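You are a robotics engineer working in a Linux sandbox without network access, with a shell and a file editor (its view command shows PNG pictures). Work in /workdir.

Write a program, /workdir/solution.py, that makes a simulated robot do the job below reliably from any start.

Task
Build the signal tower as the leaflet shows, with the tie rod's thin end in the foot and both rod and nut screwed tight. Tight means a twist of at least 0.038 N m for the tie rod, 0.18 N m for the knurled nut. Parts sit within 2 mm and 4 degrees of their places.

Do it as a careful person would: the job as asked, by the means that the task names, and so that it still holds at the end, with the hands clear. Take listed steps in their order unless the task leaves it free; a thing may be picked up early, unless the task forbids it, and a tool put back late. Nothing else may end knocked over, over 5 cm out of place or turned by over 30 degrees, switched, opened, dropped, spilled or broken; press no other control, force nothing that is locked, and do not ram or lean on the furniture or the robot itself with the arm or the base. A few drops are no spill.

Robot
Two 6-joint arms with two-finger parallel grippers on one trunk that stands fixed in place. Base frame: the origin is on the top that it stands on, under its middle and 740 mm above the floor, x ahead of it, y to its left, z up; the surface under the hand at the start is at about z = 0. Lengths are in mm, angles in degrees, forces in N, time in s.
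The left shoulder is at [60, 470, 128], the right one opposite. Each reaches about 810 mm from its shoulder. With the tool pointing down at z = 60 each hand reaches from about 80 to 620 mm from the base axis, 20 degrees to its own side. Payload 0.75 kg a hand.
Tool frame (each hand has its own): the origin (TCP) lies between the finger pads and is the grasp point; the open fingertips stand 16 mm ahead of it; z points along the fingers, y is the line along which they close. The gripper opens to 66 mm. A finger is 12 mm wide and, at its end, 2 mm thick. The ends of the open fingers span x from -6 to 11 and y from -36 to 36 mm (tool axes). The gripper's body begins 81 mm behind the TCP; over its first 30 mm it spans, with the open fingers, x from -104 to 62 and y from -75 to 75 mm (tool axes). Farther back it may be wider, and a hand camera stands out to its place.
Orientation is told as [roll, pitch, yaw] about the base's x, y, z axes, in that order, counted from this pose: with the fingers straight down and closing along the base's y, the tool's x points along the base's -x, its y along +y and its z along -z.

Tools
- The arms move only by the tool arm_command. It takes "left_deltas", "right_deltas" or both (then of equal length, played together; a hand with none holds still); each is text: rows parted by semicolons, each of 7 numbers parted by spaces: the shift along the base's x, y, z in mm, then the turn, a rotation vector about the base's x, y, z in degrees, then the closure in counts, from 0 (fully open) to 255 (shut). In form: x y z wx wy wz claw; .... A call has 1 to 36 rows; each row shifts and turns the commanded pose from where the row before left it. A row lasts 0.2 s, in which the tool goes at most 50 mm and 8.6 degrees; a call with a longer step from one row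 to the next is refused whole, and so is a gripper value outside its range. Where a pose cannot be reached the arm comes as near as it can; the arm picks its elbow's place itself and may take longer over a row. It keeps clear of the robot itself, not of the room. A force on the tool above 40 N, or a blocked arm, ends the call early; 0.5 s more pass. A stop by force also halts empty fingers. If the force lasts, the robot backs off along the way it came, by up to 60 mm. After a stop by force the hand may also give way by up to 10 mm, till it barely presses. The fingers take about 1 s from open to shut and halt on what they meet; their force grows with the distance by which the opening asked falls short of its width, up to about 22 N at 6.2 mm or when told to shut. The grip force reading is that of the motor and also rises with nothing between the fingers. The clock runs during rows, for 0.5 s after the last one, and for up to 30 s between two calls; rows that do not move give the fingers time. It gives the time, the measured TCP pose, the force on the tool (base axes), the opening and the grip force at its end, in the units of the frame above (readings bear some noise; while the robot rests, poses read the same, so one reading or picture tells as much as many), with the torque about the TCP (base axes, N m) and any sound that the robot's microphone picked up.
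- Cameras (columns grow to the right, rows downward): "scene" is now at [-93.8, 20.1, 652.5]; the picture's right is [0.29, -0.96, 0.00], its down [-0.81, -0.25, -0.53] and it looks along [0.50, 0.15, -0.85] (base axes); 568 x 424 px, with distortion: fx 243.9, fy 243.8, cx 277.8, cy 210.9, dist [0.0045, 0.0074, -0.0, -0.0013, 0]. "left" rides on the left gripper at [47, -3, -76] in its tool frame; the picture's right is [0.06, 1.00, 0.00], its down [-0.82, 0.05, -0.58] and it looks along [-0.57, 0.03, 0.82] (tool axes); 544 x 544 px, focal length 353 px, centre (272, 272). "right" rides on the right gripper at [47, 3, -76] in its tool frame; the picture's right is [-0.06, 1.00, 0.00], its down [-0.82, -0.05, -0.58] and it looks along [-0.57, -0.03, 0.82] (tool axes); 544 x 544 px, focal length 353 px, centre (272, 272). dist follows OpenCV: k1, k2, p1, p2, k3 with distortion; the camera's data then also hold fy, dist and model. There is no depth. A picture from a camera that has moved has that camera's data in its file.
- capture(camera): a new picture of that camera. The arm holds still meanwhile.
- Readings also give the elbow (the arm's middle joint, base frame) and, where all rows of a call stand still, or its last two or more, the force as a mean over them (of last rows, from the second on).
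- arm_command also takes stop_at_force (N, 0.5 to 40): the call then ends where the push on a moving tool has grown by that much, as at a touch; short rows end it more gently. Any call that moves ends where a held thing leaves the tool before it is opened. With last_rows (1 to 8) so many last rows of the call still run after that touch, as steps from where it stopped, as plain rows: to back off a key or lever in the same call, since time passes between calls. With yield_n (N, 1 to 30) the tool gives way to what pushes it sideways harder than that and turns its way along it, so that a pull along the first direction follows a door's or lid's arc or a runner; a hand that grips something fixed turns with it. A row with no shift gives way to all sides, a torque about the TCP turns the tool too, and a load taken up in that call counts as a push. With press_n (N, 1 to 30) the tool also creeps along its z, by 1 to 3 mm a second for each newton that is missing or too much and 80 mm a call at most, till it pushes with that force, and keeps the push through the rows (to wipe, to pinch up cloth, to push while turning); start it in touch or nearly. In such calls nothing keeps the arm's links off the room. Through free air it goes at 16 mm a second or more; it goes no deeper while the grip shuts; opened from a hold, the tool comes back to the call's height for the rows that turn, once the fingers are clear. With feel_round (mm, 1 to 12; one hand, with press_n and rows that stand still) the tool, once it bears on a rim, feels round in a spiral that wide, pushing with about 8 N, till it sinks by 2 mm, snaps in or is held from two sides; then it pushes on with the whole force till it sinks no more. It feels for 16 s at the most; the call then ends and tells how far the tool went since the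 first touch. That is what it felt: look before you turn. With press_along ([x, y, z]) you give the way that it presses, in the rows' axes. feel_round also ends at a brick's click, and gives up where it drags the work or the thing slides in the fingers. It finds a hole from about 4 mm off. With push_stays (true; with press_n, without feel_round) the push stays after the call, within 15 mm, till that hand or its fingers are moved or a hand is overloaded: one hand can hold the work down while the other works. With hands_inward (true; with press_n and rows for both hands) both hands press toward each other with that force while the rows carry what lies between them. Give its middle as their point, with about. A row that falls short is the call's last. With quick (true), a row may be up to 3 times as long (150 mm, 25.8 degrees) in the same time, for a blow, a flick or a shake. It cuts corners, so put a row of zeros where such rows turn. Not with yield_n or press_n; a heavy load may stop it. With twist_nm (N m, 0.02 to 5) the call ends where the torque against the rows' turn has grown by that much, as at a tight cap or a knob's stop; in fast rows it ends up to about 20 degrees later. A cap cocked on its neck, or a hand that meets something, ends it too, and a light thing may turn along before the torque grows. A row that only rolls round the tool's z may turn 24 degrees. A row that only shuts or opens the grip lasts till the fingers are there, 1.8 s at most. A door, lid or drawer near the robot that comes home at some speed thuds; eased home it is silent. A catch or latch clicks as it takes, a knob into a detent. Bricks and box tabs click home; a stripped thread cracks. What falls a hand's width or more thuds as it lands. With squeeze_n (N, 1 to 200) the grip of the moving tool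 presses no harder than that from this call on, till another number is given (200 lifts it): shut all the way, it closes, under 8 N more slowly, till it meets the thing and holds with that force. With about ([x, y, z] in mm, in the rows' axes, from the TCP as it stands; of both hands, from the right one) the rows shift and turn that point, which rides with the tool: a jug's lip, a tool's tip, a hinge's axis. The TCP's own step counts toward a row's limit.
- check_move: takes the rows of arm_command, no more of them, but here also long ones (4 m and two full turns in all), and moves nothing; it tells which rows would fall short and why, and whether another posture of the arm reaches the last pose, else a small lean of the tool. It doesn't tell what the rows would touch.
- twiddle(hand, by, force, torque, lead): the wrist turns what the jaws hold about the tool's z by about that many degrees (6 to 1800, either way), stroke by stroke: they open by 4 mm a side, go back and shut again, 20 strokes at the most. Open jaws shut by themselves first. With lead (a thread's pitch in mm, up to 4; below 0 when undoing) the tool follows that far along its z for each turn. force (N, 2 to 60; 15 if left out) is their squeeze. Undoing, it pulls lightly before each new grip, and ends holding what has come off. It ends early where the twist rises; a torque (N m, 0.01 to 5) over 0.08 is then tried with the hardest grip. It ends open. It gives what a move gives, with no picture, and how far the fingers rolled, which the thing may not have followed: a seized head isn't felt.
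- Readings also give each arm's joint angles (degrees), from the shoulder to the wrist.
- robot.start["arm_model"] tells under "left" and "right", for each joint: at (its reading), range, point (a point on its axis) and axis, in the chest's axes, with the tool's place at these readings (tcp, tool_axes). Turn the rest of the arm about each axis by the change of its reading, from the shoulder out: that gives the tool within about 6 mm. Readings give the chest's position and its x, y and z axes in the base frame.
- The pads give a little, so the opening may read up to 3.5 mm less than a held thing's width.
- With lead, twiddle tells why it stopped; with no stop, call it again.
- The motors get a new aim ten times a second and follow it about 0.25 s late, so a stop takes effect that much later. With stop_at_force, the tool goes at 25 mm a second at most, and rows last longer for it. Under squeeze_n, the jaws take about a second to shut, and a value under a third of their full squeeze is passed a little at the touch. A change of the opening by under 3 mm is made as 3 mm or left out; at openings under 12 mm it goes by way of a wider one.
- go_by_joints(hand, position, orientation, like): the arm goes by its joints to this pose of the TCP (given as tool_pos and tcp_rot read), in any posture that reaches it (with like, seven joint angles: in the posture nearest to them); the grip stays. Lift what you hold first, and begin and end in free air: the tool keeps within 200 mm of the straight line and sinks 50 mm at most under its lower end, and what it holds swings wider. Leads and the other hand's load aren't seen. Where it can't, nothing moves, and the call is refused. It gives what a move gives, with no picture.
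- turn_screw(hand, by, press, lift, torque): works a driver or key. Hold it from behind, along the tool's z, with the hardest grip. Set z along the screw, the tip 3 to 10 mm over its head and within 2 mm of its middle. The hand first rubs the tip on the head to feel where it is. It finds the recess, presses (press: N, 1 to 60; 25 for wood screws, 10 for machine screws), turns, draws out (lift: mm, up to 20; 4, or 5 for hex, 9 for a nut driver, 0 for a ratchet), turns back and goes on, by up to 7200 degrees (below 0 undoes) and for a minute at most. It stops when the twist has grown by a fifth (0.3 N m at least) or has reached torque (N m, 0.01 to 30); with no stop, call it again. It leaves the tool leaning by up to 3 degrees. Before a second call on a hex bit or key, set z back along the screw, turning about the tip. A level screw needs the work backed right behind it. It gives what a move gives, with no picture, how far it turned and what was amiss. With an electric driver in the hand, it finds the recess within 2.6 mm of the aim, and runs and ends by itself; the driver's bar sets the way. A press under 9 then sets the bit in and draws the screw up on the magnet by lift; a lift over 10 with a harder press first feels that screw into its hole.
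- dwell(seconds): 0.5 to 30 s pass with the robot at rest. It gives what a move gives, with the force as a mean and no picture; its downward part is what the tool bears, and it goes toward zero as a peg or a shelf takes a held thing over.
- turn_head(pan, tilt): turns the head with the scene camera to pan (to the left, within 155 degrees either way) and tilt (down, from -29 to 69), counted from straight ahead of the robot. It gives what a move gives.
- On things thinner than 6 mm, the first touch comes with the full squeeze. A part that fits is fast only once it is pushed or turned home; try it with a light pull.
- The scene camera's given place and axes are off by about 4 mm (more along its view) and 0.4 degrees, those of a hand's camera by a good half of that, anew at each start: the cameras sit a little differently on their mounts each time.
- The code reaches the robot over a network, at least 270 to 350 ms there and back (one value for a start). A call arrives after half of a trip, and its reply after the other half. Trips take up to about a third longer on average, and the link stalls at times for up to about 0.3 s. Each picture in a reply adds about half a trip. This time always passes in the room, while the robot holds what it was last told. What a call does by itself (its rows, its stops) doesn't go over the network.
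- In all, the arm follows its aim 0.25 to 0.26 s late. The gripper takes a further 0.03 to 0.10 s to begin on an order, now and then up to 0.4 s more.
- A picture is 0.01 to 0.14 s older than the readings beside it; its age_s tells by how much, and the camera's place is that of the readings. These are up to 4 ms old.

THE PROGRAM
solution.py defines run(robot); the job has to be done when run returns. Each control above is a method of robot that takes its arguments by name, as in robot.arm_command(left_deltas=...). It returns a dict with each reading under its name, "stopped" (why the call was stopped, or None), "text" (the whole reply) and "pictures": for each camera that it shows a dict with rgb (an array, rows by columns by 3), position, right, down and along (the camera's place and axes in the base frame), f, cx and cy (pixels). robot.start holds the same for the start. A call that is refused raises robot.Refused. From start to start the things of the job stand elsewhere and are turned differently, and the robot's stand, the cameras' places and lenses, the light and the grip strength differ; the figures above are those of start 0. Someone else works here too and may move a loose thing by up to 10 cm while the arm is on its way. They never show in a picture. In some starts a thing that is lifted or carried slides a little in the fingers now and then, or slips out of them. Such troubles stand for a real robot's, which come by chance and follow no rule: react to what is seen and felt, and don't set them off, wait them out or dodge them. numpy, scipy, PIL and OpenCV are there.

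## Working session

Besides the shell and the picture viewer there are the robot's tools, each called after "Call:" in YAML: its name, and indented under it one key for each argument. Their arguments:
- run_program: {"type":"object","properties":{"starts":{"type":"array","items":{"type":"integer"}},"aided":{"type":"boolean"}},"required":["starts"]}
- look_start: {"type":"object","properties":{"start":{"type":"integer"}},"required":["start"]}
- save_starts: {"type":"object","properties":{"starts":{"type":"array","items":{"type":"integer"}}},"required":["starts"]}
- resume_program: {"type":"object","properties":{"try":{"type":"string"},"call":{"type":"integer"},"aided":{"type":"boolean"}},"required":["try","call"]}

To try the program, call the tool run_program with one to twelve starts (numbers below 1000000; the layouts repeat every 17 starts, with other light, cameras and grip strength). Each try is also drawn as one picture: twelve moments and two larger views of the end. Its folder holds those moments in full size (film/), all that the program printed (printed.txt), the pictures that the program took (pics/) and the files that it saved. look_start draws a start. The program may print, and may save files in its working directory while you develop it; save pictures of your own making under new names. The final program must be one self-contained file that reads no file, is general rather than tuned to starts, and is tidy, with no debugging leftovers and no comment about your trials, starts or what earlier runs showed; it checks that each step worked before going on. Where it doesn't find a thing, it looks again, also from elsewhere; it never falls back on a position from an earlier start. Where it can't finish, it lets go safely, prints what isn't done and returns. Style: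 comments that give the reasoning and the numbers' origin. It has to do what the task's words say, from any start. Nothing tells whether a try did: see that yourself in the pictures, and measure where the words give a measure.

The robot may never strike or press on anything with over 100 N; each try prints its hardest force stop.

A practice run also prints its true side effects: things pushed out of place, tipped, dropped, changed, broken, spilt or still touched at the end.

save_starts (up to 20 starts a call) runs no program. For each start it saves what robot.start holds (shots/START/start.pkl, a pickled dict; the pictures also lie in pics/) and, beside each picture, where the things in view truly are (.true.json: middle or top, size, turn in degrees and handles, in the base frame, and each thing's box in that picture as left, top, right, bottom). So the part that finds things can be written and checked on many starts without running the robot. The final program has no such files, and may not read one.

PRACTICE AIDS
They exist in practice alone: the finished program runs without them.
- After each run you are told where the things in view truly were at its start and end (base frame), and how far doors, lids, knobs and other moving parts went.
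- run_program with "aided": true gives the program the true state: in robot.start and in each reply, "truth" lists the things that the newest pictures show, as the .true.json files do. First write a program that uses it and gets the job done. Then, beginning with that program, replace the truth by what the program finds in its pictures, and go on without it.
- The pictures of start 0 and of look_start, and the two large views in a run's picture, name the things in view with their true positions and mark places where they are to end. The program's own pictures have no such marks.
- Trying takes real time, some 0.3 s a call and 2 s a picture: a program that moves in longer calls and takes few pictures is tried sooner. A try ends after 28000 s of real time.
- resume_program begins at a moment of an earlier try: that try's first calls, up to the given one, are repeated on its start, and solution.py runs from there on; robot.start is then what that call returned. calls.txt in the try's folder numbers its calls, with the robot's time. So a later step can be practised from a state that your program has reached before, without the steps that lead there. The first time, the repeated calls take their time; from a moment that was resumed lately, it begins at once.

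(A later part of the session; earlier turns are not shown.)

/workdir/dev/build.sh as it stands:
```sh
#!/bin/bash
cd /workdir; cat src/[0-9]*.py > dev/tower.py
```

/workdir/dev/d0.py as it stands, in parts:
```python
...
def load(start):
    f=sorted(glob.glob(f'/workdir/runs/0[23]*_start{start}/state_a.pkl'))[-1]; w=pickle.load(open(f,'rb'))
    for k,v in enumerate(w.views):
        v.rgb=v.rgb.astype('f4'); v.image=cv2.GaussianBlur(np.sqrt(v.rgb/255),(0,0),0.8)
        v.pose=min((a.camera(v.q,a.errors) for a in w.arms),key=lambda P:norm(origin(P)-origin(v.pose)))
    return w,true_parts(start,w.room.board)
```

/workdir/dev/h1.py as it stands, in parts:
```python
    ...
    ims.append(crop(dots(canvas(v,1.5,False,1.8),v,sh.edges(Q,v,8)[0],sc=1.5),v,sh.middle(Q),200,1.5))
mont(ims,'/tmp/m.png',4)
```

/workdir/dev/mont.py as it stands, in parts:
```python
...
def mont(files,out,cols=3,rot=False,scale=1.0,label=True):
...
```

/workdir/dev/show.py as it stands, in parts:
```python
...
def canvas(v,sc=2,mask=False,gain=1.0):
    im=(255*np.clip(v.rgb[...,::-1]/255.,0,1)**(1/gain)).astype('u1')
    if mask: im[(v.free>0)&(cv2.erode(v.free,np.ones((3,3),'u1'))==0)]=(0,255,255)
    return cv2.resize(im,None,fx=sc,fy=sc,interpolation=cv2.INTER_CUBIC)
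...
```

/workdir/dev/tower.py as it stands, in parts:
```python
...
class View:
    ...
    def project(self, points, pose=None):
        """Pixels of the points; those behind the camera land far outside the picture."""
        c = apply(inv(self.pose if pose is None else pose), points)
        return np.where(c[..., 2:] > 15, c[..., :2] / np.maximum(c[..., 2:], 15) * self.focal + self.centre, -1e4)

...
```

```bash
cd /workdir; cat src/50_robot.py
```

```text
# ---------------------------------------------------------------------------------- moving and looking

# Points whose hull hides what a finger hides in its own camera's picture; y counts from its pad.
FINGER_OUTLINE = np.array([(8, 1, 18), (-3, 1, 18), (-12, 0, -60), (-13, 0, -74), (26, 0, -40), (26, 45, -55), (-13, 45, -74)])


def tool_pose(point, heading, lean):
    """The tool at a point, leaning from straight down: its camera on top for lean > 0, below for
    lean < 0. The hand's back lies toward the heading for lean > 0. Arguments may be arrays."""
    return shift(point) @ turn(2, heading) @ turn(1, lean) @ POINTING_DOWN


class Workplace:
    """The robot with what it knows about itself and about the room."""

    def __init__(self, robot):
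        self.robot = robot
        self.rng = np.random.default_rng(0)
        self.arms = [Arm("left"), Arm("right")]
        self.room = Room()
        self.landmark = None                # the foot, as long as nothing has touched it
        self.casts = {camera: colour_cast(picture) for camera, picture in robot.start["pictures"].items()}
        self.read(robot.start)
        self.open_views = {arm: self.hand_view(arm, robot.start["pictures"][arm.name]) for arm in self.arms}

    def read(self, reply):
        self.reply = reply
        for arm in self.arms:
            T = shift(np.array(reply[arm.name + "_tool_pos"], float))
            T[:3, :3] = Rotation.from_euler("xyz", reply[arm.name + "_tcp_rot"], degrees=True).as_matrix()
            arm.q = arm.read_joints(T @ POINTING_DOWN)
            arm.gap = reply[arm.name + "_finger_gap"]
        return reply

    def other(self, arm):
        return self.arms[arm is self.arms[0]]

    # ---- free space

    def clearance(self, arm, qs, gap=None, ignore=(), load=None, above=-np.inf):
        """The least distance of the arm and its load from anything else, for each posture.

        With above, all up to that height counts as taken: a part may lie where it was not seen.
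        """
        load = load or arm.load
        centres, radii = arm_balls(arm, qs, arm.gap if gap is None else gap, load and shape_balls(load.shape, load.pose))
        least = (np.minimum(self.room.distance(centres, ignore), centres[..., 2] - above) - radii).min(-1)
        if "arm" not in ignore:
            other = self.other(arm)
            theirs, their_radii = arm_balls(other, other.q, other.gap)
            near = norm(centres[..., -9:-8, :] - theirs).min(-1) < 450
            apart = norm(centres[near][:, :, None] - theirs) - radii[:, None] - their_radii
            least[near] = np.minimum(least[near], apart.min((1, 2), initial=np.inf))
        # The arm's own base is a block about 110 mm in radius, up to a little over the shoulder.
        own = centres[..., :-8, :] - origin(arm.nominal_base)
        return np.minimum(least, (np.maximum(norm(own[..., :2]) - 110, own[..., 2] - 40) - radii[:-8]).min(-1))

    # ---- motion

    def command_joints(self, arm, q):
        """Set the commanded pose outright, so that it is known again; q must be near and in free air."""
        T = arm.resting(q)
        rpy = Rotation.from_matrix((T @ inv(POINTING_DOWN))[:3, :3]).as_euler("xyz", degrees=True)
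        like = np.insert(q * [-arm.side, 1, 1, -arm.side, 1, -arm.side], 2, 0)     # the left arm counts three joints backward
        self.read(self.robot.go_by_joints(hand=arm.name, position=origin(T).tolist(), orientation=rpy.tolist(), like=like.tolist()))
        arm.command, arm.command_known = T, True

    def send(self, arm, poses, claw=None, **options):
        """Command nominal poses, a row each, and then the claw; returns why the robot stopped early, or None."""
        step = untwist(inv(arm.command) @ poses[0])
        lead_in = between(arm.command, poses[0], int(max(norm(step[:3]) / 45, norm(step[3:]) / 8)) + 1)[1:-1]
        steps = [(T, arm.claw) for T in [*lead_in, *poses]] + ([] if claw is None else [(poses[-1], claw)])
        for first in range(0, len(steps), 36):
            rows = []
            for T, arm.claw in steps[first:first + 36]:
                row = np.r_[origin(T) - origin(arm.command), untwist(T @ inv(arm.command))[3:]]
                rows.append(" ".join(f"{v:.4f}" for v in row) + f" {arm.claw}")
                arm.command = T
            reply = self.read(self.robot.arm_command(**{arm.name + "_deltas": ";".join(rows)}, **options))
            if reply["stopped"]:
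                # A stop leaves the command somewhere in the dead band round the pose reached.
                arm.command, arm.command_known = arm.resting(arm.q), False
                return reply["stopped"]
        return None

    def follow(self, arm, qs, pace=40.0, **options):
        """Move through a dense line of postures at up to pace mm a row, easing in and out.

        Each joint is commanded ahead by its sag and by its dead band in the way it is going.
        """
        tools = chain(qs)[2]
        steps = untwist(inv(tools[:-1]) @ tools[1:])
        # Rows may turn by 8.6 degrees; a margin is left for the lead that is added below.
        cost = np.maximum(norm(steps[:, :3]) / pace, np.maximum(norm(steps[:, 3:]), np.abs(np.diff(qs, axis=0)).max(1)) / 7)
        travelled = np.r_[0, np.cumsum(cost + 1e-6)]
        speeds = np.ones(int(travelled[-1] - 0.8) + 3 if travelled[-1] > 0.8 else 2)
        speeds[[0, -1]] = 0.4
        marks = np.r_[0, np.cumsum(speeds)] / speeds.sum() * travelled[-1]
        qs = np.stack([np.interp(marks, travelled, column) for column in qs.T], 1)
        sag, band = sag_and_friction(qs)
        # A joint at rest keeps its lead; one that rests with more than the usual lead needs that much.
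        lead, aims = arm.read_joints(arm.command) - arm.q + sag[0], []
        for k in range(1, len(qs)):
            way = np.sign(qs[k] - qs[k - 1]) * (np.abs(qs[k] - qs[k - 1]) > 0.005)
            needed = np.clip(way * lead, band[k], band[k] + 0.6) if np.abs(qs[k] - qs[0]).max() < 8 else band[k]
            lead = np.where(way == 0, lead, way * needed)
            aims.append(qs[k] - sag[k] + lead)
        return self.send(arm, arm.nominal_base @ chain(np.array(aims))[2], **options)

    def travel(self, arm, q, ignore=()):
        """Go to a posture through free air."""
        if not arm.command_known:
            self.command_joints(arm, arm.q)
        route = find_route(arm.q, q, lambda qs: self.clearance(arm, qs, ignore=ignore, above=45), self.rng)
        if route is None:
            raise Failed(f"no free way for the {arm.name} arm")
        for corner in route:
            stop = self.follow(arm, joint_line(arm.q, corner, 1.0))
            if stop:
                raise Failed(f"the {arm.name} arm was stopped on its way: {stop}")

    def straight(self, arm, T, pace=20.0, **options):
        """Move the tool straight to T; returns why it stopped early, or None."""
        qs = arm.joints(between(arm.tool(), T, 30))
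        if np.isnan(qs).any():
            raise Failed(f"the {arm.name} arm does not reach")
        return self.follow(arm, qs, pace, **options)

    def settle(self, arm, point, target, tolerance, height_tolerance=1.5, tries=8):
        """Bring a point of the tool frame to the target, by the three big joints alone.

        The wrist's joints stick and then jump by half a degree, so they are left at rest; so is
        any big joint that need not move. Returns the error left.
        """
        def place(q):
            return apply(arm.tool(np.r_[q, arm.q[3:]]), point[None])[0]

        for attempt in range(tries + 1):
            now, J = jacobian(place, arm.q[:3])
            error = target - now
            if attempt == tries or norm(error[:2]) < tolerance and abs(error[2]) < height_tolerance:
                return error
            scale = 1 / np.array([tolerance, tolerance, height_tolerance])
            options = []
            for used in ([0], [1], [2], [0, 1], [0, 2], [1, 2], [0, 1, 2]):
                step = np.zeros(6)
                step[used] = np.linalg.lstsq(J[:, used] * scale[:, None], error * scale, rcond=None)[0]
                # A joint that moves comes to rest some 0.08 degrees off.
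                cost = (((error - J @ step[:3]) * scale) ** 2).sum() + ((0.08 * J[:, used] * scale[:, None]) ** 2).sum()
                options.append((cost if cost > 0 else 0, step))
            self.follow(arm, np.array([arm.q, arm.q + min(options, key=lambda o: o[0])[1]]), 10)

    def grip(self, arm, gap):
        """Open the fingers to a gap, or shut them with gap 0; returns the opening reached."""
        claw = int(round(255 * (1 - gap / 66)))
        if claw != arm.claw:
            self.send(arm, [arm.resting(arm.q)], claw)
        return arm.gap

    def park(self, arm):
        """Fold the arm up at its own side, out of the cameras' and the other arm's way."""
        q = np.array([-5 * arm.side, -25, 115, 0, 70, np.clip(arm.q[5], -120, 120)])
        if np.abs(q - arm.q).max() > 5:
            self.travel(arm, q)

    # ---- pictures

    def hand_view(self, arm, picture):
        """A hand camera's view, placed by the arm's model, with the fingers left out."""
        view = View(picture, self.casts[arm.name])
        view.q = arm.read_joints(view.pose @ inv(arm.nominal_seat))
        view.pose = arm.camera(view.q, arm.errors)
        for side in (-1, 1):
            view.hide(apply(arm.tool(view.q), (FINGER_OUTLINE + Y * arm.gap / 2) * [1, side, 1]))
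        view.free = cv2.erode(view.free, np.ones((7, 7), np.uint8))
        return view

    def look(self, arm):
        """A picture of the hand's camera; where it shows the board, it also refines the arm's model."""
        view = self.hand_view(arm, self.robot.capture(camera=arm.name)["pictures"][arm.name])
        other = self.other(arm)
        centres, radii = arm_balls(other, other.q, other.gap)
        for group in (slice(0, -8), slice(-9, -2)):          # its hand, its forearm
            view.hide((centres[group, None] + (radii[group, None, None] + 8) * np.r_[np.eye(3), -np.eye(3)]).reshape(-1, 3))
        background = view.copy()
        for name, (pose, radius, low, high) in self.room.things.items():
            if self.landmark is None or name not in TOWER:
                background.hide(cylinder_hull(pose, radius + 2, low, high))
        if arm.load:
            background.hide(arm.load.shape.hull(arm.tool() @ arm.load.pose, 3))
        sighting = register(background, arm.expect_camera(view.q)[1], self.room.board, self.landmark, self.rng)
        view.registered = sighting is not None
        if view.registered:
            arm.learn(view.q, *sighting)
            view.pose = arm.camera(view.q, arm.errors)
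        return view

    def viewpoints(self, arm, targets, near, far, slant):
        """Free postures whose camera looks at one of the targets from within slant degrees of straight above."""
        count, draw = len(targets), self.rng.uniform
        cameras = (shift(targets) @ turn(2, draw(0, 360, count)) @ turn(1, 180 - slant * draw(0, 1, count) ** 0.5)
                   @ turn(2, draw(0, 360, count)) @ shift(-Z * draw(near, far, (count, 1))))
        qs = arm.joints(cameras @ inv(arm.seat()))
        qs = qs[comfort(qs) > 6]
        return qs[self.clearance(arm, qs, above=45) > 30]

    def watch(self, points, weights, near=240, far=340, slant=30):
        """Take the hand-camera picture that shows the most of the weighted points for the least travel."""
        options = []
        for arm in self.arms:
            if not arm.load:
                qs = self.viewpoints(arm, self.rng.choice(points, 500, p=weights / weights.sum()), near, far, slant)
                shown = self.open_views[arm].shows(points, arm.camera(qs, arm.errors))
                for pose, radius, low, high in (self.room.things[name] for name in ("post", *TOWER) if name in self.room.things):
                    shown &= ~behind(points, origin(arm.camera(qs, arm.errors)), pose, radius, high)
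                worth = shown @ weights / weights.sum() * (1 - norm((qs - arm.q) * JOINT_SWEEP) / 600)
                options += [(w, arm, q) for w, q in zip(worth, qs)]
        if not options:
            raise Failed("no hand is free to look")
        _, arm, q = max(options, key=lambda option: option[0])
        self.park(self.other(arm))
        self.grip(arm, 66)
        self.travel(arm, q)
        return self.look(arm)
```

```bash
cd /workdir/dev; for f in harness.py show.py d0.py d1.py g1.py lp.py; do echo "#### $f"; cat $f; done
```

```text
#### harness.py
import pickle, sys, os, time, traceback, copy
sys.path.insert(0,'/workdir/dev')
import numpy as np
np.set_printoptions(precision=2,suppress=True,linewidth=200)
class Proxy:
    def __init__(s,robot):
        s._r=robot; s.start=robot.start; s.Refused=robot.Refused; s.n=0; s.log=[('start',{},s._slim(robot.start))]
    def _slim(s,r):
        r=dict(r)
        if r.get('pictures'): r['pictures']={k:{a:b for a,b in v.items() if a!='rgb'} for k,v in r['pictures'].items()}
        return r
    def __getattr__(s,name):
        if name.startswith('__'): raise AttributeError(name)
        def f(**kw):
            r=getattr(s._r,name)(**kw); s.n+=1; s.log.append((name,kw,s._slim(r))); return r
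        return f
    def save(s): pickle.dump(s.log,open('log.pkl','wb'))
def truth(robot):
    t=robot.start['truth']; t=t['things'] if isinstance(t,dict) else t
    return {x['name']:x for x in t}
def checkpoint(w,name):
    r=w.robot; w.robot=None
    try: pickle.dump(w,open(f'state_{name}.pkl','wb'))
    finally: w.robot=r
    print('CHECKPOINT',name,'call',r.n,'t',w.reply['time_s'])
def restore(path,robot):
    w=pickle.load(open(path,'rb')); w.robot=robot; return w
def keep(w,view,name):
    v=copy.copy(view); v.image=None; v.rgb=np.clip(v.rgb.round(),0,255).astype('u1'); pickle.dump((v,[copy.deepcopy(a) for a in w.arms]),open(f'view_{name}.pkl','wb'))
def reshape(w):
    import tower as t
    for n,(sh,P) in list(getattr(w,'parts',{}).items()):
        w.parts[n]=(t.ROD if 'rod' in n else t.NUT if 'nut' in n else t.COVER if 'cover' in n else t.BUZZER if 'buzz' in n else t.TIER,P)
    for a,(sh,I) in list(w.loads.items()):
        w.loads[a]=({204:t.ROD,16:t.NUT,19:t.COVER}.get(int(sh.height),t.TIER if len(sh.rings)==7 else t.BUZZER),I)
    return w
def say(w,arm,tag=''):
    from tower import origin
    r=w.reply; print(f"[{w.robot.n} t={r['time_s']}] {tag}",'tcp',origin(arm.tool()),'cmd-read',origin(arm.command)-np.array(r[arm.name+'_tool_pos']),'F',r[arm.name+'_wrist_force'],'M',r[arm.name+'_moment'],'gap',arm.gap,r['stopped'] or '')
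def extra(r):
    return ' | '.join(l for l in r['text'].split('\n') if not any(l.startswith(k) for k in ('left_','right_','chest','head','time_s')))[:600]
#### show.py
from harness import *
from tower import *
from mont import mont
def getview(path):
    v,arms=pickle.load(open(path,'rb')); v.rgb=v.rgb.astype('f4'); v.image=cv2.GaussianBlur(np.sqrt(v.rgb/255),(0,0),0.8); return v,arms
def canvas(v,sc=2,mask=False,gain=1.0):
    im=(255*np.clip(v.rgb[...,::-1]/255.,0,1)**(1/gain)).astype('u1')
    if mask: im[(v.free>0)&(cv2.erode(v.free,np.ones((3,3),'u1'))==0)]=(0,255,255)
    return cv2.resize(im,None,fx=sc,fy=sc,interpolation=cv2.INTER_CUBIC)
def dots(im,v,P,col=(0,255,0),sc=2,r=1):
    for u in v.project(P):
        if u[0]>-1e3 and abs(u).max()<5000: cv2.circle(im,tuple(((u+.5)*sc-.5).round().astype(int)),r,col,-1)
    return im
def crop(im,v,p,half,sc=2):
    u=((v.project(p[None])[0]+.5)*sc).astype(int); im=cv2.copyMakeBorder(im,*[half*2]*4,cv2.BORDER_CONSTANT); u=np.clip(u,-half,im.shape[0]-3*half)+half*2
    return im[u[1]-half:u[1]+half,u[0]-half:u[0]+half]
#### d0.py
from lp import *
import time
NAMES={'buzzer':'buzzer','tower cover':'cover','knurled nut':'nut','tie rod':'rod',**{c+' lamp tier':c for c in ('white','blue','green','orange','red')}}
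def true_parts(start,board):
    T={}
    for k in range(start%17,34,17):
        for f in glob.glob(f'/workdir/shots/{k}/pics/*.true.json'):
            for x in json.load(open(f))['things']: T[x['name']]=x
    B=np.array(T['tie rod']['centre'])-[106,-178,25]; W=board@shift(-B)
    return {NAMES[n]:(apply(W,np.array([x['centre']]))[0],x['tilt']) for n,x in T.items() if n in NAMES}
def load(start):
    f=sorted(glob.glob(f'/workdir/runs/0[23]*_start{start}/state_a.pkl'))[-1]; w=pickle.load(open(f,'rb'))
    for k,v in enumerate(w.views):
        v.rgb=v.rgb.astype('f4'); v.image=cv2.GaussianBlur(np.sqrt(v.rgb/255),(0,0),0.8)
        v.pose=min((a.camera(v.q,a.errors) for a in w.arms),key=lambda P:norm(origin(P)-origin(v.pose)))
    return w,true_parts(start,w.room.board)
#### d1.py
from d0 import *
rows=[]
for s in range(17):
    w,T=load(s)
    for n,(m,tilt) in T.items():
        if n=='rod': continue
        sh=SHAPES[n]; vs=[v for v in w.views if v.shows(m[None])[0]]
        for v in vs[:4]:
            t0=time.time(); P,sc,cov=locate(sh,rest_poses(sh,v,v.project(m[None])[0],w.room.board),v,15,[3,3,3,6]); t0=time.time()-t0
            rows.append((s,n,sc,norm(sh.middle(P)-m),angle(axis_of(P),Z),tilt,paint(v,Part(sh,P)),t0,norm(origin(v.pose)-m)))
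pickle.dump(rows,open('/tmp/rows.pkl','wb'))
#### g1.py
from harness import *
from tower import *
def slim(v):
    v=copy.copy(v); v.image=None; v.__dict__.pop('edge_maps',None); v.rgb=np.clip(v.rgb.round(),0,255).astype('u1'); return v
def run(robot):
    robot=Proxy(robot)
    try:
        w=Job(robot); w.room.board=find_board(View(robot.start['pictures']['scene'],w.casts['scene']))[0]
        for a in w.arms: w.park(a)
        w.find_kit(); views=[]
        for a in w.arms:
            vs=w.calibrate(a); views+=vs; print(a.name,[int(v.registered) for v in vs],a.errors.round(1),w.reply['time_s'])
        print('foot',origin(w.tower),apply(inv(w.room.board),origin(w.tower)[None]),w.landmark is not None)
        g=np.mgrid[0:501:20,-420:421:20,20:21].reshape(3,-1).T.astype(float)
        g=g[(w.room.distance(g,('floor',))>5)&(norm(np.abs(g[:,:2])-SHOULDER[:2])>110)]; unseen=np.ones(len(g),bool)
        for v in views: unseen&=~v.shows(g)
        out=[round(unseen.mean(),2)]
        for k in range(5):
            v=w.watch(g[unseen],np.ones(unseen.sum())); views.append(v); unseen&=~v.shows(g); out.append(round(unseen.mean(),2))
            if unseen.sum()<5: break
        print('unseen',np.array(out),w.reply['time_s'])
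        for a in w.arms: w.park(a)
        w.views=[slim(v) for v in views]; w.open_views={a:slim(v) for a,v in w.open_views.items()}; checkpoint(w,'a')
    finally: robot.save()
#### lp.py
from show import *
import json,glob
def loadpic(path):
    d=json.load(open(path[:-4]+'.json')); d['rgb']=cv2.imread(path)[...,::-1].copy(); return d
```

```bash
cd /workdir/dev; for f in e4.py e5.py x1.py x3.py x4.py; do echo "#### $f"; cat $f; done
```

```text
#### e4.py
from e2 import *
def run(robot):
    robot=Proxy(robot)
    try:
        w=reshape(restore('/workdir/runs/010_start0/state_a.pkl',robot)); L,R=w.arms; w.read(robot.start)
        P=w.parts['tie rod'][1]
        def grasp(P): return tool_pose(ROD.middle(P),np.degrees(np.arctan2(-P[1,2],-P[0,2])),-28)@shift(-Z*7)
        T=grasp(P); w.grip(R,30)
        w.travel(R,R.joints(shift(Z*70)@T)); v=w.look(R); keep(w,v,'rod_pre')
        P,sc,cov=fit_shape(ROD,P,[v],[3,.3,3,1]); print('rod',untwist(P),sc,np.sqrt(np.diag(cov)),bool(v.registered),R.q)
        T=grasp(P); w.straight(R,shift(Z*20)@T); w.straight(R,T,8); print(w.settle(R,np.zeros(3),origin(T),1.0,1.0)); say(w,R,'down')
        I=inv(R.tool())@P; w.grip(R,0); say(w,R,'gripped'); I=inv(R.tool())@P; print(untwist(I)); w.loads[R]=(ROD,I); del w.room.things['tie rod']
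        w.straight(R,shift(Z*70)@R.tool()); v=w.look(R); keep(w,v,'rod_held'); say(w,R,'lifted')
        hole=origin(w.foot)+Z*47.6
        Ts=shift(hole)@turn(2,AZ)@inv(I); k=best(w,R,np.stack([shift(Z*z)@Ts for z in (40,10,0)],1),('foot',),30,2); T=Ts[k]
        w.travel(R,R.joints(shift(Z*30)@T)); say(w,R,'upright'); print(R.q); v=w.look(R); keep(w,v,'rod_up')
        print('registered',bool(v.registered))
        w.travel(L,w.viewpoints(L,hole+Z*20,170,10,unit(np.array([0,1,.9])))[0]); v=w.look(L); keep(w,v,'rod_side')
        w.T=T; checkpoint(w,'c')
    finally: robot.save()
#### e5.py
from e2 import *
def side(w,L,P,tag):
    v=w.look(L); keep(w,v,tag); Q,sc,cov=fit_shape(ROD,P,[v],[1,1,2,2],(5,3,2)); print('   side',tag,origin(Q),axis_of(Q)*57.3,round(sc,2)); return Q
def run(robot):
    robot=Proxy(robot)
    try:
        w=reshape(restore('/workdir/runs/012_start0/state_c.pkl',robot)); L,R=w.arms; w.read(robot.start)
        I=w.loads[R][1]; hole=origin(w.foot)+Z*47.6; print('hole',hole)
        v=w.look(R); Q,sc,cov=fit_shape(ROD,R.tool(v.q)@I,[v],[1,1,1,2],(5,3,2)); I=inv(R.tool(v.q))@Q; w.loads[R]=(ROD,I); tip=origin(I)
        def now(): return R.tool()@I
        w.straight(R,shift(hole+Z*5-origin(now()))@R.tool(),8); print(origin(now())-hole)
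        print('settle',w.settle(R,tip,hole+Z*4,0.6,1.5),robot.n); say(w,R); side(w,L,now(),'a')
        q0=R.q.copy(); T0=R.tool()
        for dz in (4,7,10,13):
            q=R.joints(shift(-Z*dz)@T0); w.follow(R,np.array([R.q,q]),3); say(w,R,f'dz {dz} tip {origin(now())-hole}'); print(extra(w.reply))
        side(w,L,now(),'b'); checkpoint(w,'d')
        w.grip(R,30); say(w,R,'open'); side(w,L,now(),'c'); v=w.look(R); keep(w,v,'own')
        w.read(robot.dwell(seconds=2)); side(w,L,now(),'d'); checkpoint(w,'e')
    finally: robot.save()
#### x1.py
from e9 import *
def tower_shape(done): return Shape.stack([(FOOT,0)]+[(SHAPES[n],SEATS[n]) for n in done])
def set_tower(w,W,done):
    w.tower=W; w.room.things.pop('tie rod',None)
    w.room.things['foot base']=(W,58,0,18); w.room.things['foot']=(W,26,0,max([54]+[SEATS[n]+SHAPES[n].height for n in done[1:]])); w.room.things['rod']=(W,4,0,ROD_TOP)
def held(w,arm,v):
    sh,I=w.loads[arm]; u=copy.copy(v); u.free=np.ones_like(v.free); Tt=arm.tool(v.q)
    Q,sc,cov=locate(sh,Tt@turn(1,np.arange(-10,11,5.))@I,u,5,[2,2,2,2]); print('   held',untwist(inv(Tt@I)@Q),round(sc,2),np.sqrt(np.diag(cov))); w.loads[arm]=(sh,inv(Tt)@Q)
def thread(w,arm,name,done,release=True):
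    sh,I=w.loads[arm]; W=w.tower
    def poses(W,I,az,h,off=0):
        # part frame spun so that x points to the hand's back
        back=-apply(inv(I),Z[None])[0]+origin(inv(I)); I=I@turn(2,np.degrees(np.arctan2(back[1],back[0])))
        return W@turn(2,az)@shift(np.array([-off,0,h]))@inv(I)
    off=sh.radius+18; end=SEATS[name] if name!='nut' else ROD_TOP-2
    Ts=np.stack([poses(W,I,AZ,ROD_TOP+10,off)]+[poses(W,I,AZ,h) for h in np.linspace(ROD_TOP+10,end,6)]+[poses(W,I,AZ,end,-50)],1)
    qs=arm.joints(Ts); c=comfort(qs).min(1); ok=c>3; cl=np.full(len(AZ),-99.); ld=w.loads.pop(arm)
    cl[ok]=w.clearance(arm,qs[ok].reshape(-1,6),66 if name!='nut' else 42,('foot',)).reshape(ok.sum(),-1).min(1); w.loads[arm]=ld
    sc=np.where(cl>3,np.minimum(c,30)+np.minimum(cl,15)-np.nan_to_num(np.abs(qs[:,0]-arm.q).max(1))/20,-1e9); k=sc.argmax(); az=AZ[k]; print(name,'az',az,'comfort',c[k],'clear',cl[k],qs[k,1])
    w.travel(arm,qs[k,0]); v=w.look(arm); keep(w,v,name+'_over'); held(w,arm,v); I=w.loads[arm][1]; v.hide(sh.hull(arm.tool(v.q)@I,1))
    W2,s,cov=fit_shape(tower_shape(done),W,[v],[3,3,1,.3]); print('   tower',origin(W2),'top',apply(W2,Z[None]*ROD_TOP)[0],axis_of(W2)*57.3,round(s,2),np.sqrt(np.diag(cov)),bool(v.registered)); W=W2
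    def err(h): return untwist(inv(W@shift(Z*h))@along(origin(arm.tool()@I),axis_of(arm.tool()@I)))[:5]
    w.straight(arm,poses(W,I,az,ROD_TOP+10),15); w.straight(arm,poses(W,I,az,ROD_TOP+3),5); print('   above',err(ROD_TOP)); n=w.robot.n
    w.settle(arm,origin(I),apply(W,Z[None]*(ROD_TOP+3))[0],1.2 if name!='nut' else .8); print('   settled',err(ROD_TOP),w.robot.n-n)
    if name=='nut':
        for h in (-2,-5,-8):
            s=w.straight(arm,poses(W,I,az,ROD_TOP+h),3); print('   in',h,err(ROD_TOP),w.reply[arm.name+'_wrist_force'],s)
    else:
        s=w.straight(arm,poses(W,I,az,ROD_TOP-12),5,stop_at_force=15); print('   in',err(ROD_TOP-12),w.reply[arm.name+'_wrist_force'],s)
        s=w.straight(arm,poses(W,I,az,end+8),10); print('   low',err(end+8),w.reply[arm.name+'_wrist_force'],s)
        s=w.straight(arm,poses(W,I,az,end-2),4); print('   seat',err(end),w.reply[arm.name+'_wrist_force'],s)
    v=w.look(arm); keep(w,v,name+'_seat'); held(w,arm,v)
    w.grip(arm,66 if name!='nut' else 42); del w.loads[arm]; print('   open',err(end))
    w.straight(arm,shift((W@turn(2,az))[:3,0]*50+Z*5)@arm.tool()); done.append(name); v=w.look(arm); keep(w,v,name+'_after')
    W2,s,cov=fit_shape(tower_shape(done[:-1] if name=='nut' else done),W,[v],[3,3,1,.3]); print('   after',origin(W2),axis_of(W2)*57.3,round(s,2),w.reply['time_s']); set_tower(w,shift(origin(W2)*[1,1,0]+Z*9),done)
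LONG={'buzzer':'buzzer','cover':'tower cover','nut':'knurled nut',**{c:c+' lamp tier' for c in ('white','blue','green','orange','red')}}
def run(robot):
    robot=Proxy(robot)
    try:
        w=reshape(restore('/workdir/runs/019_start0/state_g.pkl',robot)); L,R=w.arms; w.read(robot.start); L.command_known=False; R.command_known=True
        W=w.foot; w.foot=None; done=['rod']; w.grip(L,40); w.straight(L,L.tool()@shift(X*50)); set_tower(w,W,done); w.park(L)
        for name in list(SHAPES)[1:]:
            P=w.parts[LONG[name]][1]; arm=L if P[1,3]>0 else R
            w.park(w.other(arm)); w.grip(arm,66 if name!='nut' else 42)
            pick(w,arm,LONG[name],*{'cover':(40,12,10),'nut':(40,12.5,10)}.get(name,(47,22,0)))
            if name=='nut': checkpoint(w,'h')
            thread(w,arm,name,done)
        checkpoint(w,'i')
    finally: robot.save()
#### x3.py
from x2 import *
def tr(w):
    r=[l[2] for l in w.robot.log if l[0]=='capture'][-1]; t=r.get('truth'); t=t['things'] if isinstance(t,dict) else t
    return [(x['name'][-4:],x['centre'],x['yaw']) for x in t if any(k in x['name'] for k in ('nut','foot','cover'))]
def run(robot):
    robot=Proxy(robot)
    try:
        w=reshape(restore('/workdir/runs/022_start0/state_i.pkl',robot)); L,R=w.arms; w.read(robot.start); W=w.tower
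        w.room.things['foot']=(W,26,0,252); w.park(R); w.grip(L,40)
        def G(W,h):
            T=tool_pose(apply(W,Z[None]*h)[0],AZ,0); return T[np.argmax(T[:,:3,0]@(origin(L.nominal_base)-origin(W)))]
        h=SEATS['nut']+22.5
        w.travel(L,L.joints(G(W,h+12)@shift(X*50))); v=w.look(L); keep(w,v,'top')
        W2,s,cov=fit_shape(Shape.stack([(FOOT,0)]+[(SHAPES[n],SEATS[n]+(6.7 if n=='nut' else 0)) for n in SHAPES]),W,[v],[3,3,1,.3]); print('tower',origin(W2),apply(W2,Z[None]*h),s,np.sqrt(np.diag(cov)),bool(v.registered),L.q)
        T=G(W2,h); w.straight(L,shift(Z*8)@T,10); w.straight(L,T,5); print(w.settle(L,np.zeros(3),origin(T),.8)); w.G=T; checkpoint(w,'j'); total=0; q=L.q.copy()
        def roll(angles,gap=None,**o): return w.send(L,L.resting(np.array([np.r_[q[:5],a] for a in angles])),gap if gap is None else int(255*(1-gap/66)),**o)
        for k in range(12):
            roll(np.linspace(L.q[5],-150,16),0); v=w.look(L); keep(w,v,f'n{k}'); print('   ',tr(w)); q0=L.q[5]; t0=w.reply['time_s']; g=L.gap
            stop=roll(-150+np.cumsum([0,6,6,12]+[23]*12),twist_nm=.06); total+=L.q[5]-q0
            print(f'{k} gap {g} turned {L.q[5]-q0:.0f} total {total:.0f} dt {w.reply["time_s"]-t0:.1f}',origin(L.tool()),w.reply['left_moment'][2],w.reply['left_wrist_force'],stop)
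            if stop: break
            roll([150],36)
        v=w.look(L); print('   ',tr(w)); checkpoint(w,'k')
    finally: robot.save()
#### x4.py
from x3 import *
def run(robot):
    robot=Proxy(robot)
    try:
        w=reshape(restore('/workdir/runs/025_start0/state_k.pkl',robot)); L,R=w.arms; w.read(robot.start); W=w.tower; L.command=L.resting(L.q)
        def roll(angles,gap=None,**o): return w.send(L,L.command@turn(2,np.array(angles)-L.read_joints(L.command)[5]),gap if gap is None else int(255*(1-gap/66)),**o)
        for tw in (.1,.15,.2,.22,.25,.3,.4):
            roll([L.q[5]],36); roll(np.linspace(L.q[5],-40,6),0); q0=L.q[5]; t0=w.reply['time_s']; g=L.gap; m0=w.reply['left_moment'][2]
            stop=roll(-40+np.arange(16)*4,twist_nm=tw)
            print(f'tw {tw} gap {g} turned {L.q[5]-q0:.0f} dt {w.reply["time_s"]-t0:.1f}',origin(L.tool()),m0,w.reply['left_moment'][2],w.reply['left_wrist_force'],(stop or '')[:70],extra(w.reply)[60:])
            v=w.look(L); print('   ',tr(w))
        roll([L.q[5]],36); v=w.look(L); print('   ',tr(w))
    finally: robot.save()
```

```bash
cd /workdir/dev; for f in e2.py e6.py e7.py e8.py e9.py x2.py mont.py; do echo "#### $f"; cat $f; done; ls /workdir/runs | tail -30
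```

```text
#### e2.py
from e1 import *
AZ=np.arange(0,360,5.)
def best(w,arm,Ts,ignore,gap=None,need=4,load=None):
    qs=arm.joints(Ts); c=comfort(qs).min(1); ok=c>2; cl=np.full(len(Ts),-99.)
    if ok.any(): cl[ok]=w.clearance(arm,qs[ok].reshape(-1,6),gap,ignore,load).reshape(ok.sum(),-1).min(1)
    sc=np.where(ok&(cl>need),np.minimum(c,25)+2*np.minimum(cl,15)-np.nan_to_num(np.abs(qs[:,0]-arm.q).max(1))/15,-1e9)
    k=sc.argmax(); assert sc[k]>-1e8,(c.max(),cl.max()); return k
def pick(w,arm,name,lean,h,depth=0,need=2):
    sh,P=w.parts[name]; G=tool_pose(Z*h,AZ,lean)@shift(-Z*depth)
    k=best(w,arm,np.stack([shift(Z*z)@P@G for z in (60,30,0)],1),(name,),66,need); G=G[k]
    w.travel(arm,arm.joints(shift(Z*60)@P@G)); v=w.look(arm); keep(w,v,name[:3]+'_pre')
    P,sc,cov=fit_shape(sh,P,[v],[3,3,.5,.5]); w.parts[name]=(sh,P); print(name,origin(P),sc,bool(v.registered),arm.q)
    T=P@G; w.straight(arm,shift(Z*25)@T); pass
    w.straight(arm,T,10); n=w.robot.n
    print(' settle',w.settle(arm,np.zeros(3),origin(T),1.5),w.robot.n-n)
    w.grip(arm,0); print(' gap',arm.gap,w.reply[arm.name+'_gripper_force'])
    I=inv(arm.tool())@P; w.loads[arm]=(sh,I); del w.room.things[name]
    w.straight(arm,shift(Z*70)@arm.tool()); v=w.look(arm); keep(w,v,name[:3]+'_held')
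    Tt=arm.tool(v.q); v.free[:]=1; Q,sc,cov=locate(sh,Tt@turn(1,np.arange(-10,11,5.))@I,v,5,[2,2,2,2]); print(' held',untwist(inv(Tt@I)@Q),sc,np.sqrt(np.diag(cov)),arm.gap)
    w.loads[arm]=(sh,inv(Tt)@Q); return G
def put(w,arm,name):
    sh,I=w.loads[arm]; P=w.parts[name][1]; Ts=P@turn(2,AZ)@inv(I)
    k=best(w,arm,np.stack([shift(Z*z)@Ts for z in (60,30,3)],1),('floor',),66,1); T=Ts[k]
    w.travel(arm,arm.joints(shift(Z*60)@T)); w.straight(arm,shift(Z*8)@T); w.straight(arm,T,3); w.grip(arm,66); del w.loads[arm]
    w.straight(arm,shift(Z*70)@T); w.room.put(name,sh,P)
def display(w,arm,name,tag,side=Y):
    sh,I=w.loads[arm]; o=w.other(arm); P=along(np.array([230,-20,210.]),-side)
    Ts=P@turn(2,AZ)@inv(I); k=best(w,arm,Ts[:,None],('arm',),None,20); w.travel(arm,arm.joints(Ts[k]))
    for j,d in enumerate((unit(np.array([-.1,1,.25])),unit(np.array([-.8,1,.7])))):
        P=arm.tool()@I; w.travel(o,w.viewpoints(o,origin(P),170,6,d)[0]); v=w.look(o); v.P=arm.tool()@I; keep(w,v,f'{tag}{j}')
    w.park(o)
def run(robot):
    robot=Proxy(robot)
    try:
        w=setup(robot); from_truth(w,truth(robot)); checkpoint(w,'a'); R=w.arms[1]
        for name,lean,h,depth in (('blue lamp tier',47,22,0),('buzzer',47,22,0),('tower cover',30,11,10),('knurled nut',0,11,10)):
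            pick(w,R,name,lean,h,depth); display(w,R,name,name[:3]+'_under'); put(w,R,name)
        checkpoint(w,'b')
    finally: robot.save()
#### e6.py
from e5 import *
def run(robot):
    robot=Proxy(robot)
    try:
        w=reshape(restore('/workdir/runs/013_start0/state_e.pkl',robot)); L,R=w.arms; w.read(robot.start)
        hole=origin(w.foot)+Z*47.6; del w.loads[R]; P=shift(hole-Z*2.6)
        T=R.tool(); back=unit(axis_of(T)*[1,1,0]); w.straight(R,shift(-back*60)@T); w.room.put('tie rod',ROD,P)
        w.park(L); w.travel(R,w.viewpoints(R,hole+Z*100,260,10,unit(np.array([0.2,-1,.7])))[0]); v=w.look(R); keep(w,v,'stand')
        P,sc,cov=fit_shape(ROD,P,[v],[1,1,2,2],(5,3,2)); print('stand',origin(P),axis_of(P)*57.3,sc)
        G=tool_pose(hole+Z*165,AZ,0); w.grip(L,40)
        k=best(w,L,np.stack([G@shift(X*d) for d in (50,25,0)],1),('tie rod','arm'),40,2); G=G[k]
        w.travel(L,L.joints(G@shift(X*50))); print(L.q); v=w.look(L); keep(w,v,'pre'); print(bool(v.registered))
        w.straight(L,G,10); n=robot.n; print('settle',w.settle(L,np.zeros(3),origin(G),0.6,2),robot.n-n,untwist(inv(G)@L.tool())); v=w.look(L); keep(w,v,'at'); print(bool(v.registered))
        w.G=G; say(w,L); checkpoint(w,'f')
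        for k in range(3):
            r=w.read(robot.twiddle(hand='left',by=1800,lead=1.0,force=15,torque=0.07)); say(w,L,'twiddle'); print(L.q,extra(r),[k for k in r if not k.startswith(('left','right'))])
            v=w.look(R); keep(w,v,f'tw{k}')
            if r['stopped']: break
        checkpoint(w,'g')
    finally: robot.save()
#### e7.py
from e5 import *
def J(w,a): return np.delete(w.reply[a.name+'_joint angles'],2)*[-a.side,1,1,-a.side,1,-a.side]
def run(robot):
    robot=Proxy(robot)
    try:
        w=reshape(restore('/workdir/runs/014_start0/state_f.pkl',robot)); L,R=w.arms; w.read(robot.start)
        w.park(R); checkpoint(w,'f')
        def step(d,rows=1,tag=''):
            c=L.read_joints(L.command); w.send(L,[L.nominal_base@chain(c+np.array(d)*(k+1)/rows)[2] for k in range(rows)])
            print(tag,J(w,L),'lead',L.read_joints(L.command)-J(w,L),origin(L.tool())-origin(w.G))
        for k in range(3): step([0]*6,1,'zero')
        for k in range(8): step([.12,0,0,0,0,0],1,'q1+')
        for k in range(8): step([-.12,0,0,0,0,0],3,'q1-')
        for k in range(8): step([0,0,0,0,.12,0],1,'q5+')
        for k in range(8): step([0,0,0,0,-.12,0],1,'q5-')
        for k in range(8): step([0,0,-.15,0,0,0],1,'q3-')
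        for k in range(8): step([0,0,.15,0,0,0],1,'q3+')
    finally: robot.save()
#### e8.py
from e7 import *
def roll(w,a,deg,**o):
    n=int(np.ceil(abs(deg)/23)); return w.send(a,[a.command@turn(2,deg*(k+1)/n) for k in range(n)],**o)
def run(robot):
    robot=Proxy(robot)
    try:
        w=reshape(restore('/workdir/runs/015_start0/state_f.pkl',robot)); L,R=w.arms; w.read(robot.start)
        roll(w,L,-170); say(w,L,'rolled'); print(L.q)
        for o in (dict(by=90),dict(by=400),dict(by=400,lead=1.0),dict(by=400,lead=1.0,torque=0.12,force=20)):
            r=w.read(robot.twiddle(hand='left',**o)); say(w,L,str(o)); print(L.q,extra(r))
        checkpoint(w,'g')
    finally: robot.save()
#### e9.py
from e8 import *
def lag(a): return a.read_joints(a.command)[5]-a.q[5]
def resync(w,a):
    r=w.reply; T=shift(np.array(r[a.name+'_tool_pos'],float)); T[:3,:3]=Rotation.from_euler('xyz',r[a.name+'_tcp_rot'],degrees=True).as_matrix(); a.command=T@POINTING_DOWN
def run(robot):
    robot=Proxy(robot)
    try:
        w=reshape(restore('/workdir/runs/015_start0/state_f.pkl',robot)); L,R=w.arms; w.read(robot.start)
        w.grip(L,20); total=0
        for k,(tw,deg,step) in enumerate([(.02,300,23),(.02,300,12),(.03,300,23),(.03,300,12),(.04,300,23),(.03,300,23),(.04,300,23),(.03,300,23),(.03,300,23)]+[(t,60,s) for t in (.02,.03,.04,.05) for s in (20,6)]):
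            w.follow(L,joint_line(L.q,np.r_[L.joints(w.G)[:5],-150],1)); v=w.look(L); keep(w,v,f'o{k}'); w.grip(L,0); q0=L.q[5]; t0=w.reply['time_s']
            n=int(np.ceil(deg/step)); stop=w.send(L,[L.command@turn(2,deg*(j+1)/n) for j in range(n)],twist_nm=tw); total+=L.q[5]-q0
            print(f'{k} tw {tw} step {step} turned {L.q[5]-q0:.0f} total {total:.0f} dt {w.reply["time_s"]-t0:.1f}',origin(L.tool()),w.reply['left_moment'][2],stop)
            if stop: resync(w,L)
            w.grip(L,20)
        checkpoint(w,'g')
    finally: robot.save()
#### x2.py
from x1 import *
def show_truth(w):
    r=[l[2] for l in w.robot.log if l[0]=='capture'][-1]; t=r.get('truth')
    if not t: return
    t=t['things'] if isinstance(t,dict) else t
    f=[x for x in t if 'foot' in x['name']]
    print('   TRUE',[(x['name'][:6],x['centre'],x.get('tilt_deg') or x.get('tilt')) for x in t if f and norm(np.array(x['centre'][:2])-f[0]['centre'][:2])<20])
def run(robot):
    robot=Proxy(robot)
    try:
        w=reshape(restore('/workdir/runs/019_start0/state_g.pkl',robot)); L,R=w.arms; w.read(robot.start); L.command_known=False; R.command_known=False; L.claw=R.claw=0
        W=shift([210.3,21.3,9]); w.foot=None; done=['rod','buzzer']; set_tower(w,W,done); del w.room.things['buzzer']
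        w.command_joints(L,np.array([-5.,-25,115,0,70,0])); print(w.reply['left_joint angles'])
        for name in list(SHAPES)[2:]:
            P=w.parts[LONG[name]][1]; arm=L if P[1,3]>0 else R
            w.park(w.other(arm)); w.grip(arm,66 if name!='nut' else 42)
            pick(w,arm,LONG[name],*{'cover':(40,12,10),'nut':(40,12.5,10)}.get(name,(47,22,0)))
            if name=='nut': checkpoint(w,'h')
            thread(w,arm,name,done); show_truth(w)
        checkpoint(w,'i')
    finally: robot.save()
#### mont.py
import sys, cv2, numpy as np, glob, os
def mont(files,out,cols=3,rot=False,scale=1.0,label=True):
    ims=[]
    for f in files:
        im=cv2.imread(f) if isinstance(f,str) else f
        if rot and im.shape[0]==544: im=im[::-1,::-1].copy()
        if scale!=1: im=cv2.resize(im,None,fx=scale,fy=scale,interpolation=cv2.INTER_AREA if scale<1 else cv2.INTER_CUBIC)
        if label and isinstance(f,str): cv2.putText(im,os.path.basename(f),(4,14),0,0.5,(0,255,255),1)
        ims.append(im)
    h=max(i.shape[0] for i in ims); w=max(i.shape[1] for i in ims)
    rows=(len(ims)+cols-1)//cols
    M=np.zeros((rows*h,cols*w,3),np.uint8)
    for k,i in enumerate(ims): M[k//cols*h:k//cols*h+i.shape[0],k%cols*w:k%cols*w+i.shape[1]]=i
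    cv2.imwrite(out,M)
if __name__=='__main__':
    a=sys.argv[1:]; mont(a[4:],a[0],int(a[1]),a[2]=='r',float(a[3]))
017_start0
018_start0
019_start0
020_start0
021_start0
022_start0
023_start0
024_start0
025_start0
026_start0
027_start0
028_start10
028_start5
029_start0
029_start1
029_start2
029_start3
029_start4
029_start6
029_start7
029_start8
030_start1
030_start11
030_start12
030_start13
030_start14
030_start15
030_start16
030_start7
030_start9
```

View /workdir/start0/pics/000_scene.png

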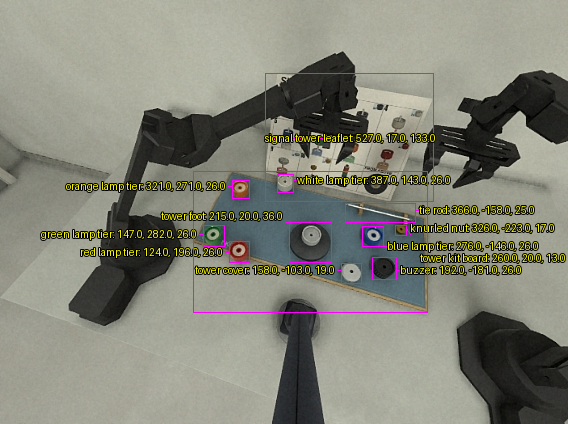

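```bash
cd /workdir; sh dev/build.sh; cd dev; cat > v0.py <<'E'
from d0 import *
s=int(sys.argv[1]); w,T=load(s)
ims=[]
for k,v in enumerate(w.views):
    im=canvas(v,1,True)
    for n,(m,t) in T.items():
        u=v.project(m[None])[0]
        if abs(u).max()<2000: cv2.putText(im,n,tuple(u.astype(int)+[10,-10]),0,0.5,(255,0,255),1)
    cv2.putText(im,str(k),(4,20),0,0.7,(0,255,255),2); ims.append(im)
mont(ims,'/tmp/m.png',5,scale=0.7)
E
python v0.py 5
```

```text
(no output)
```

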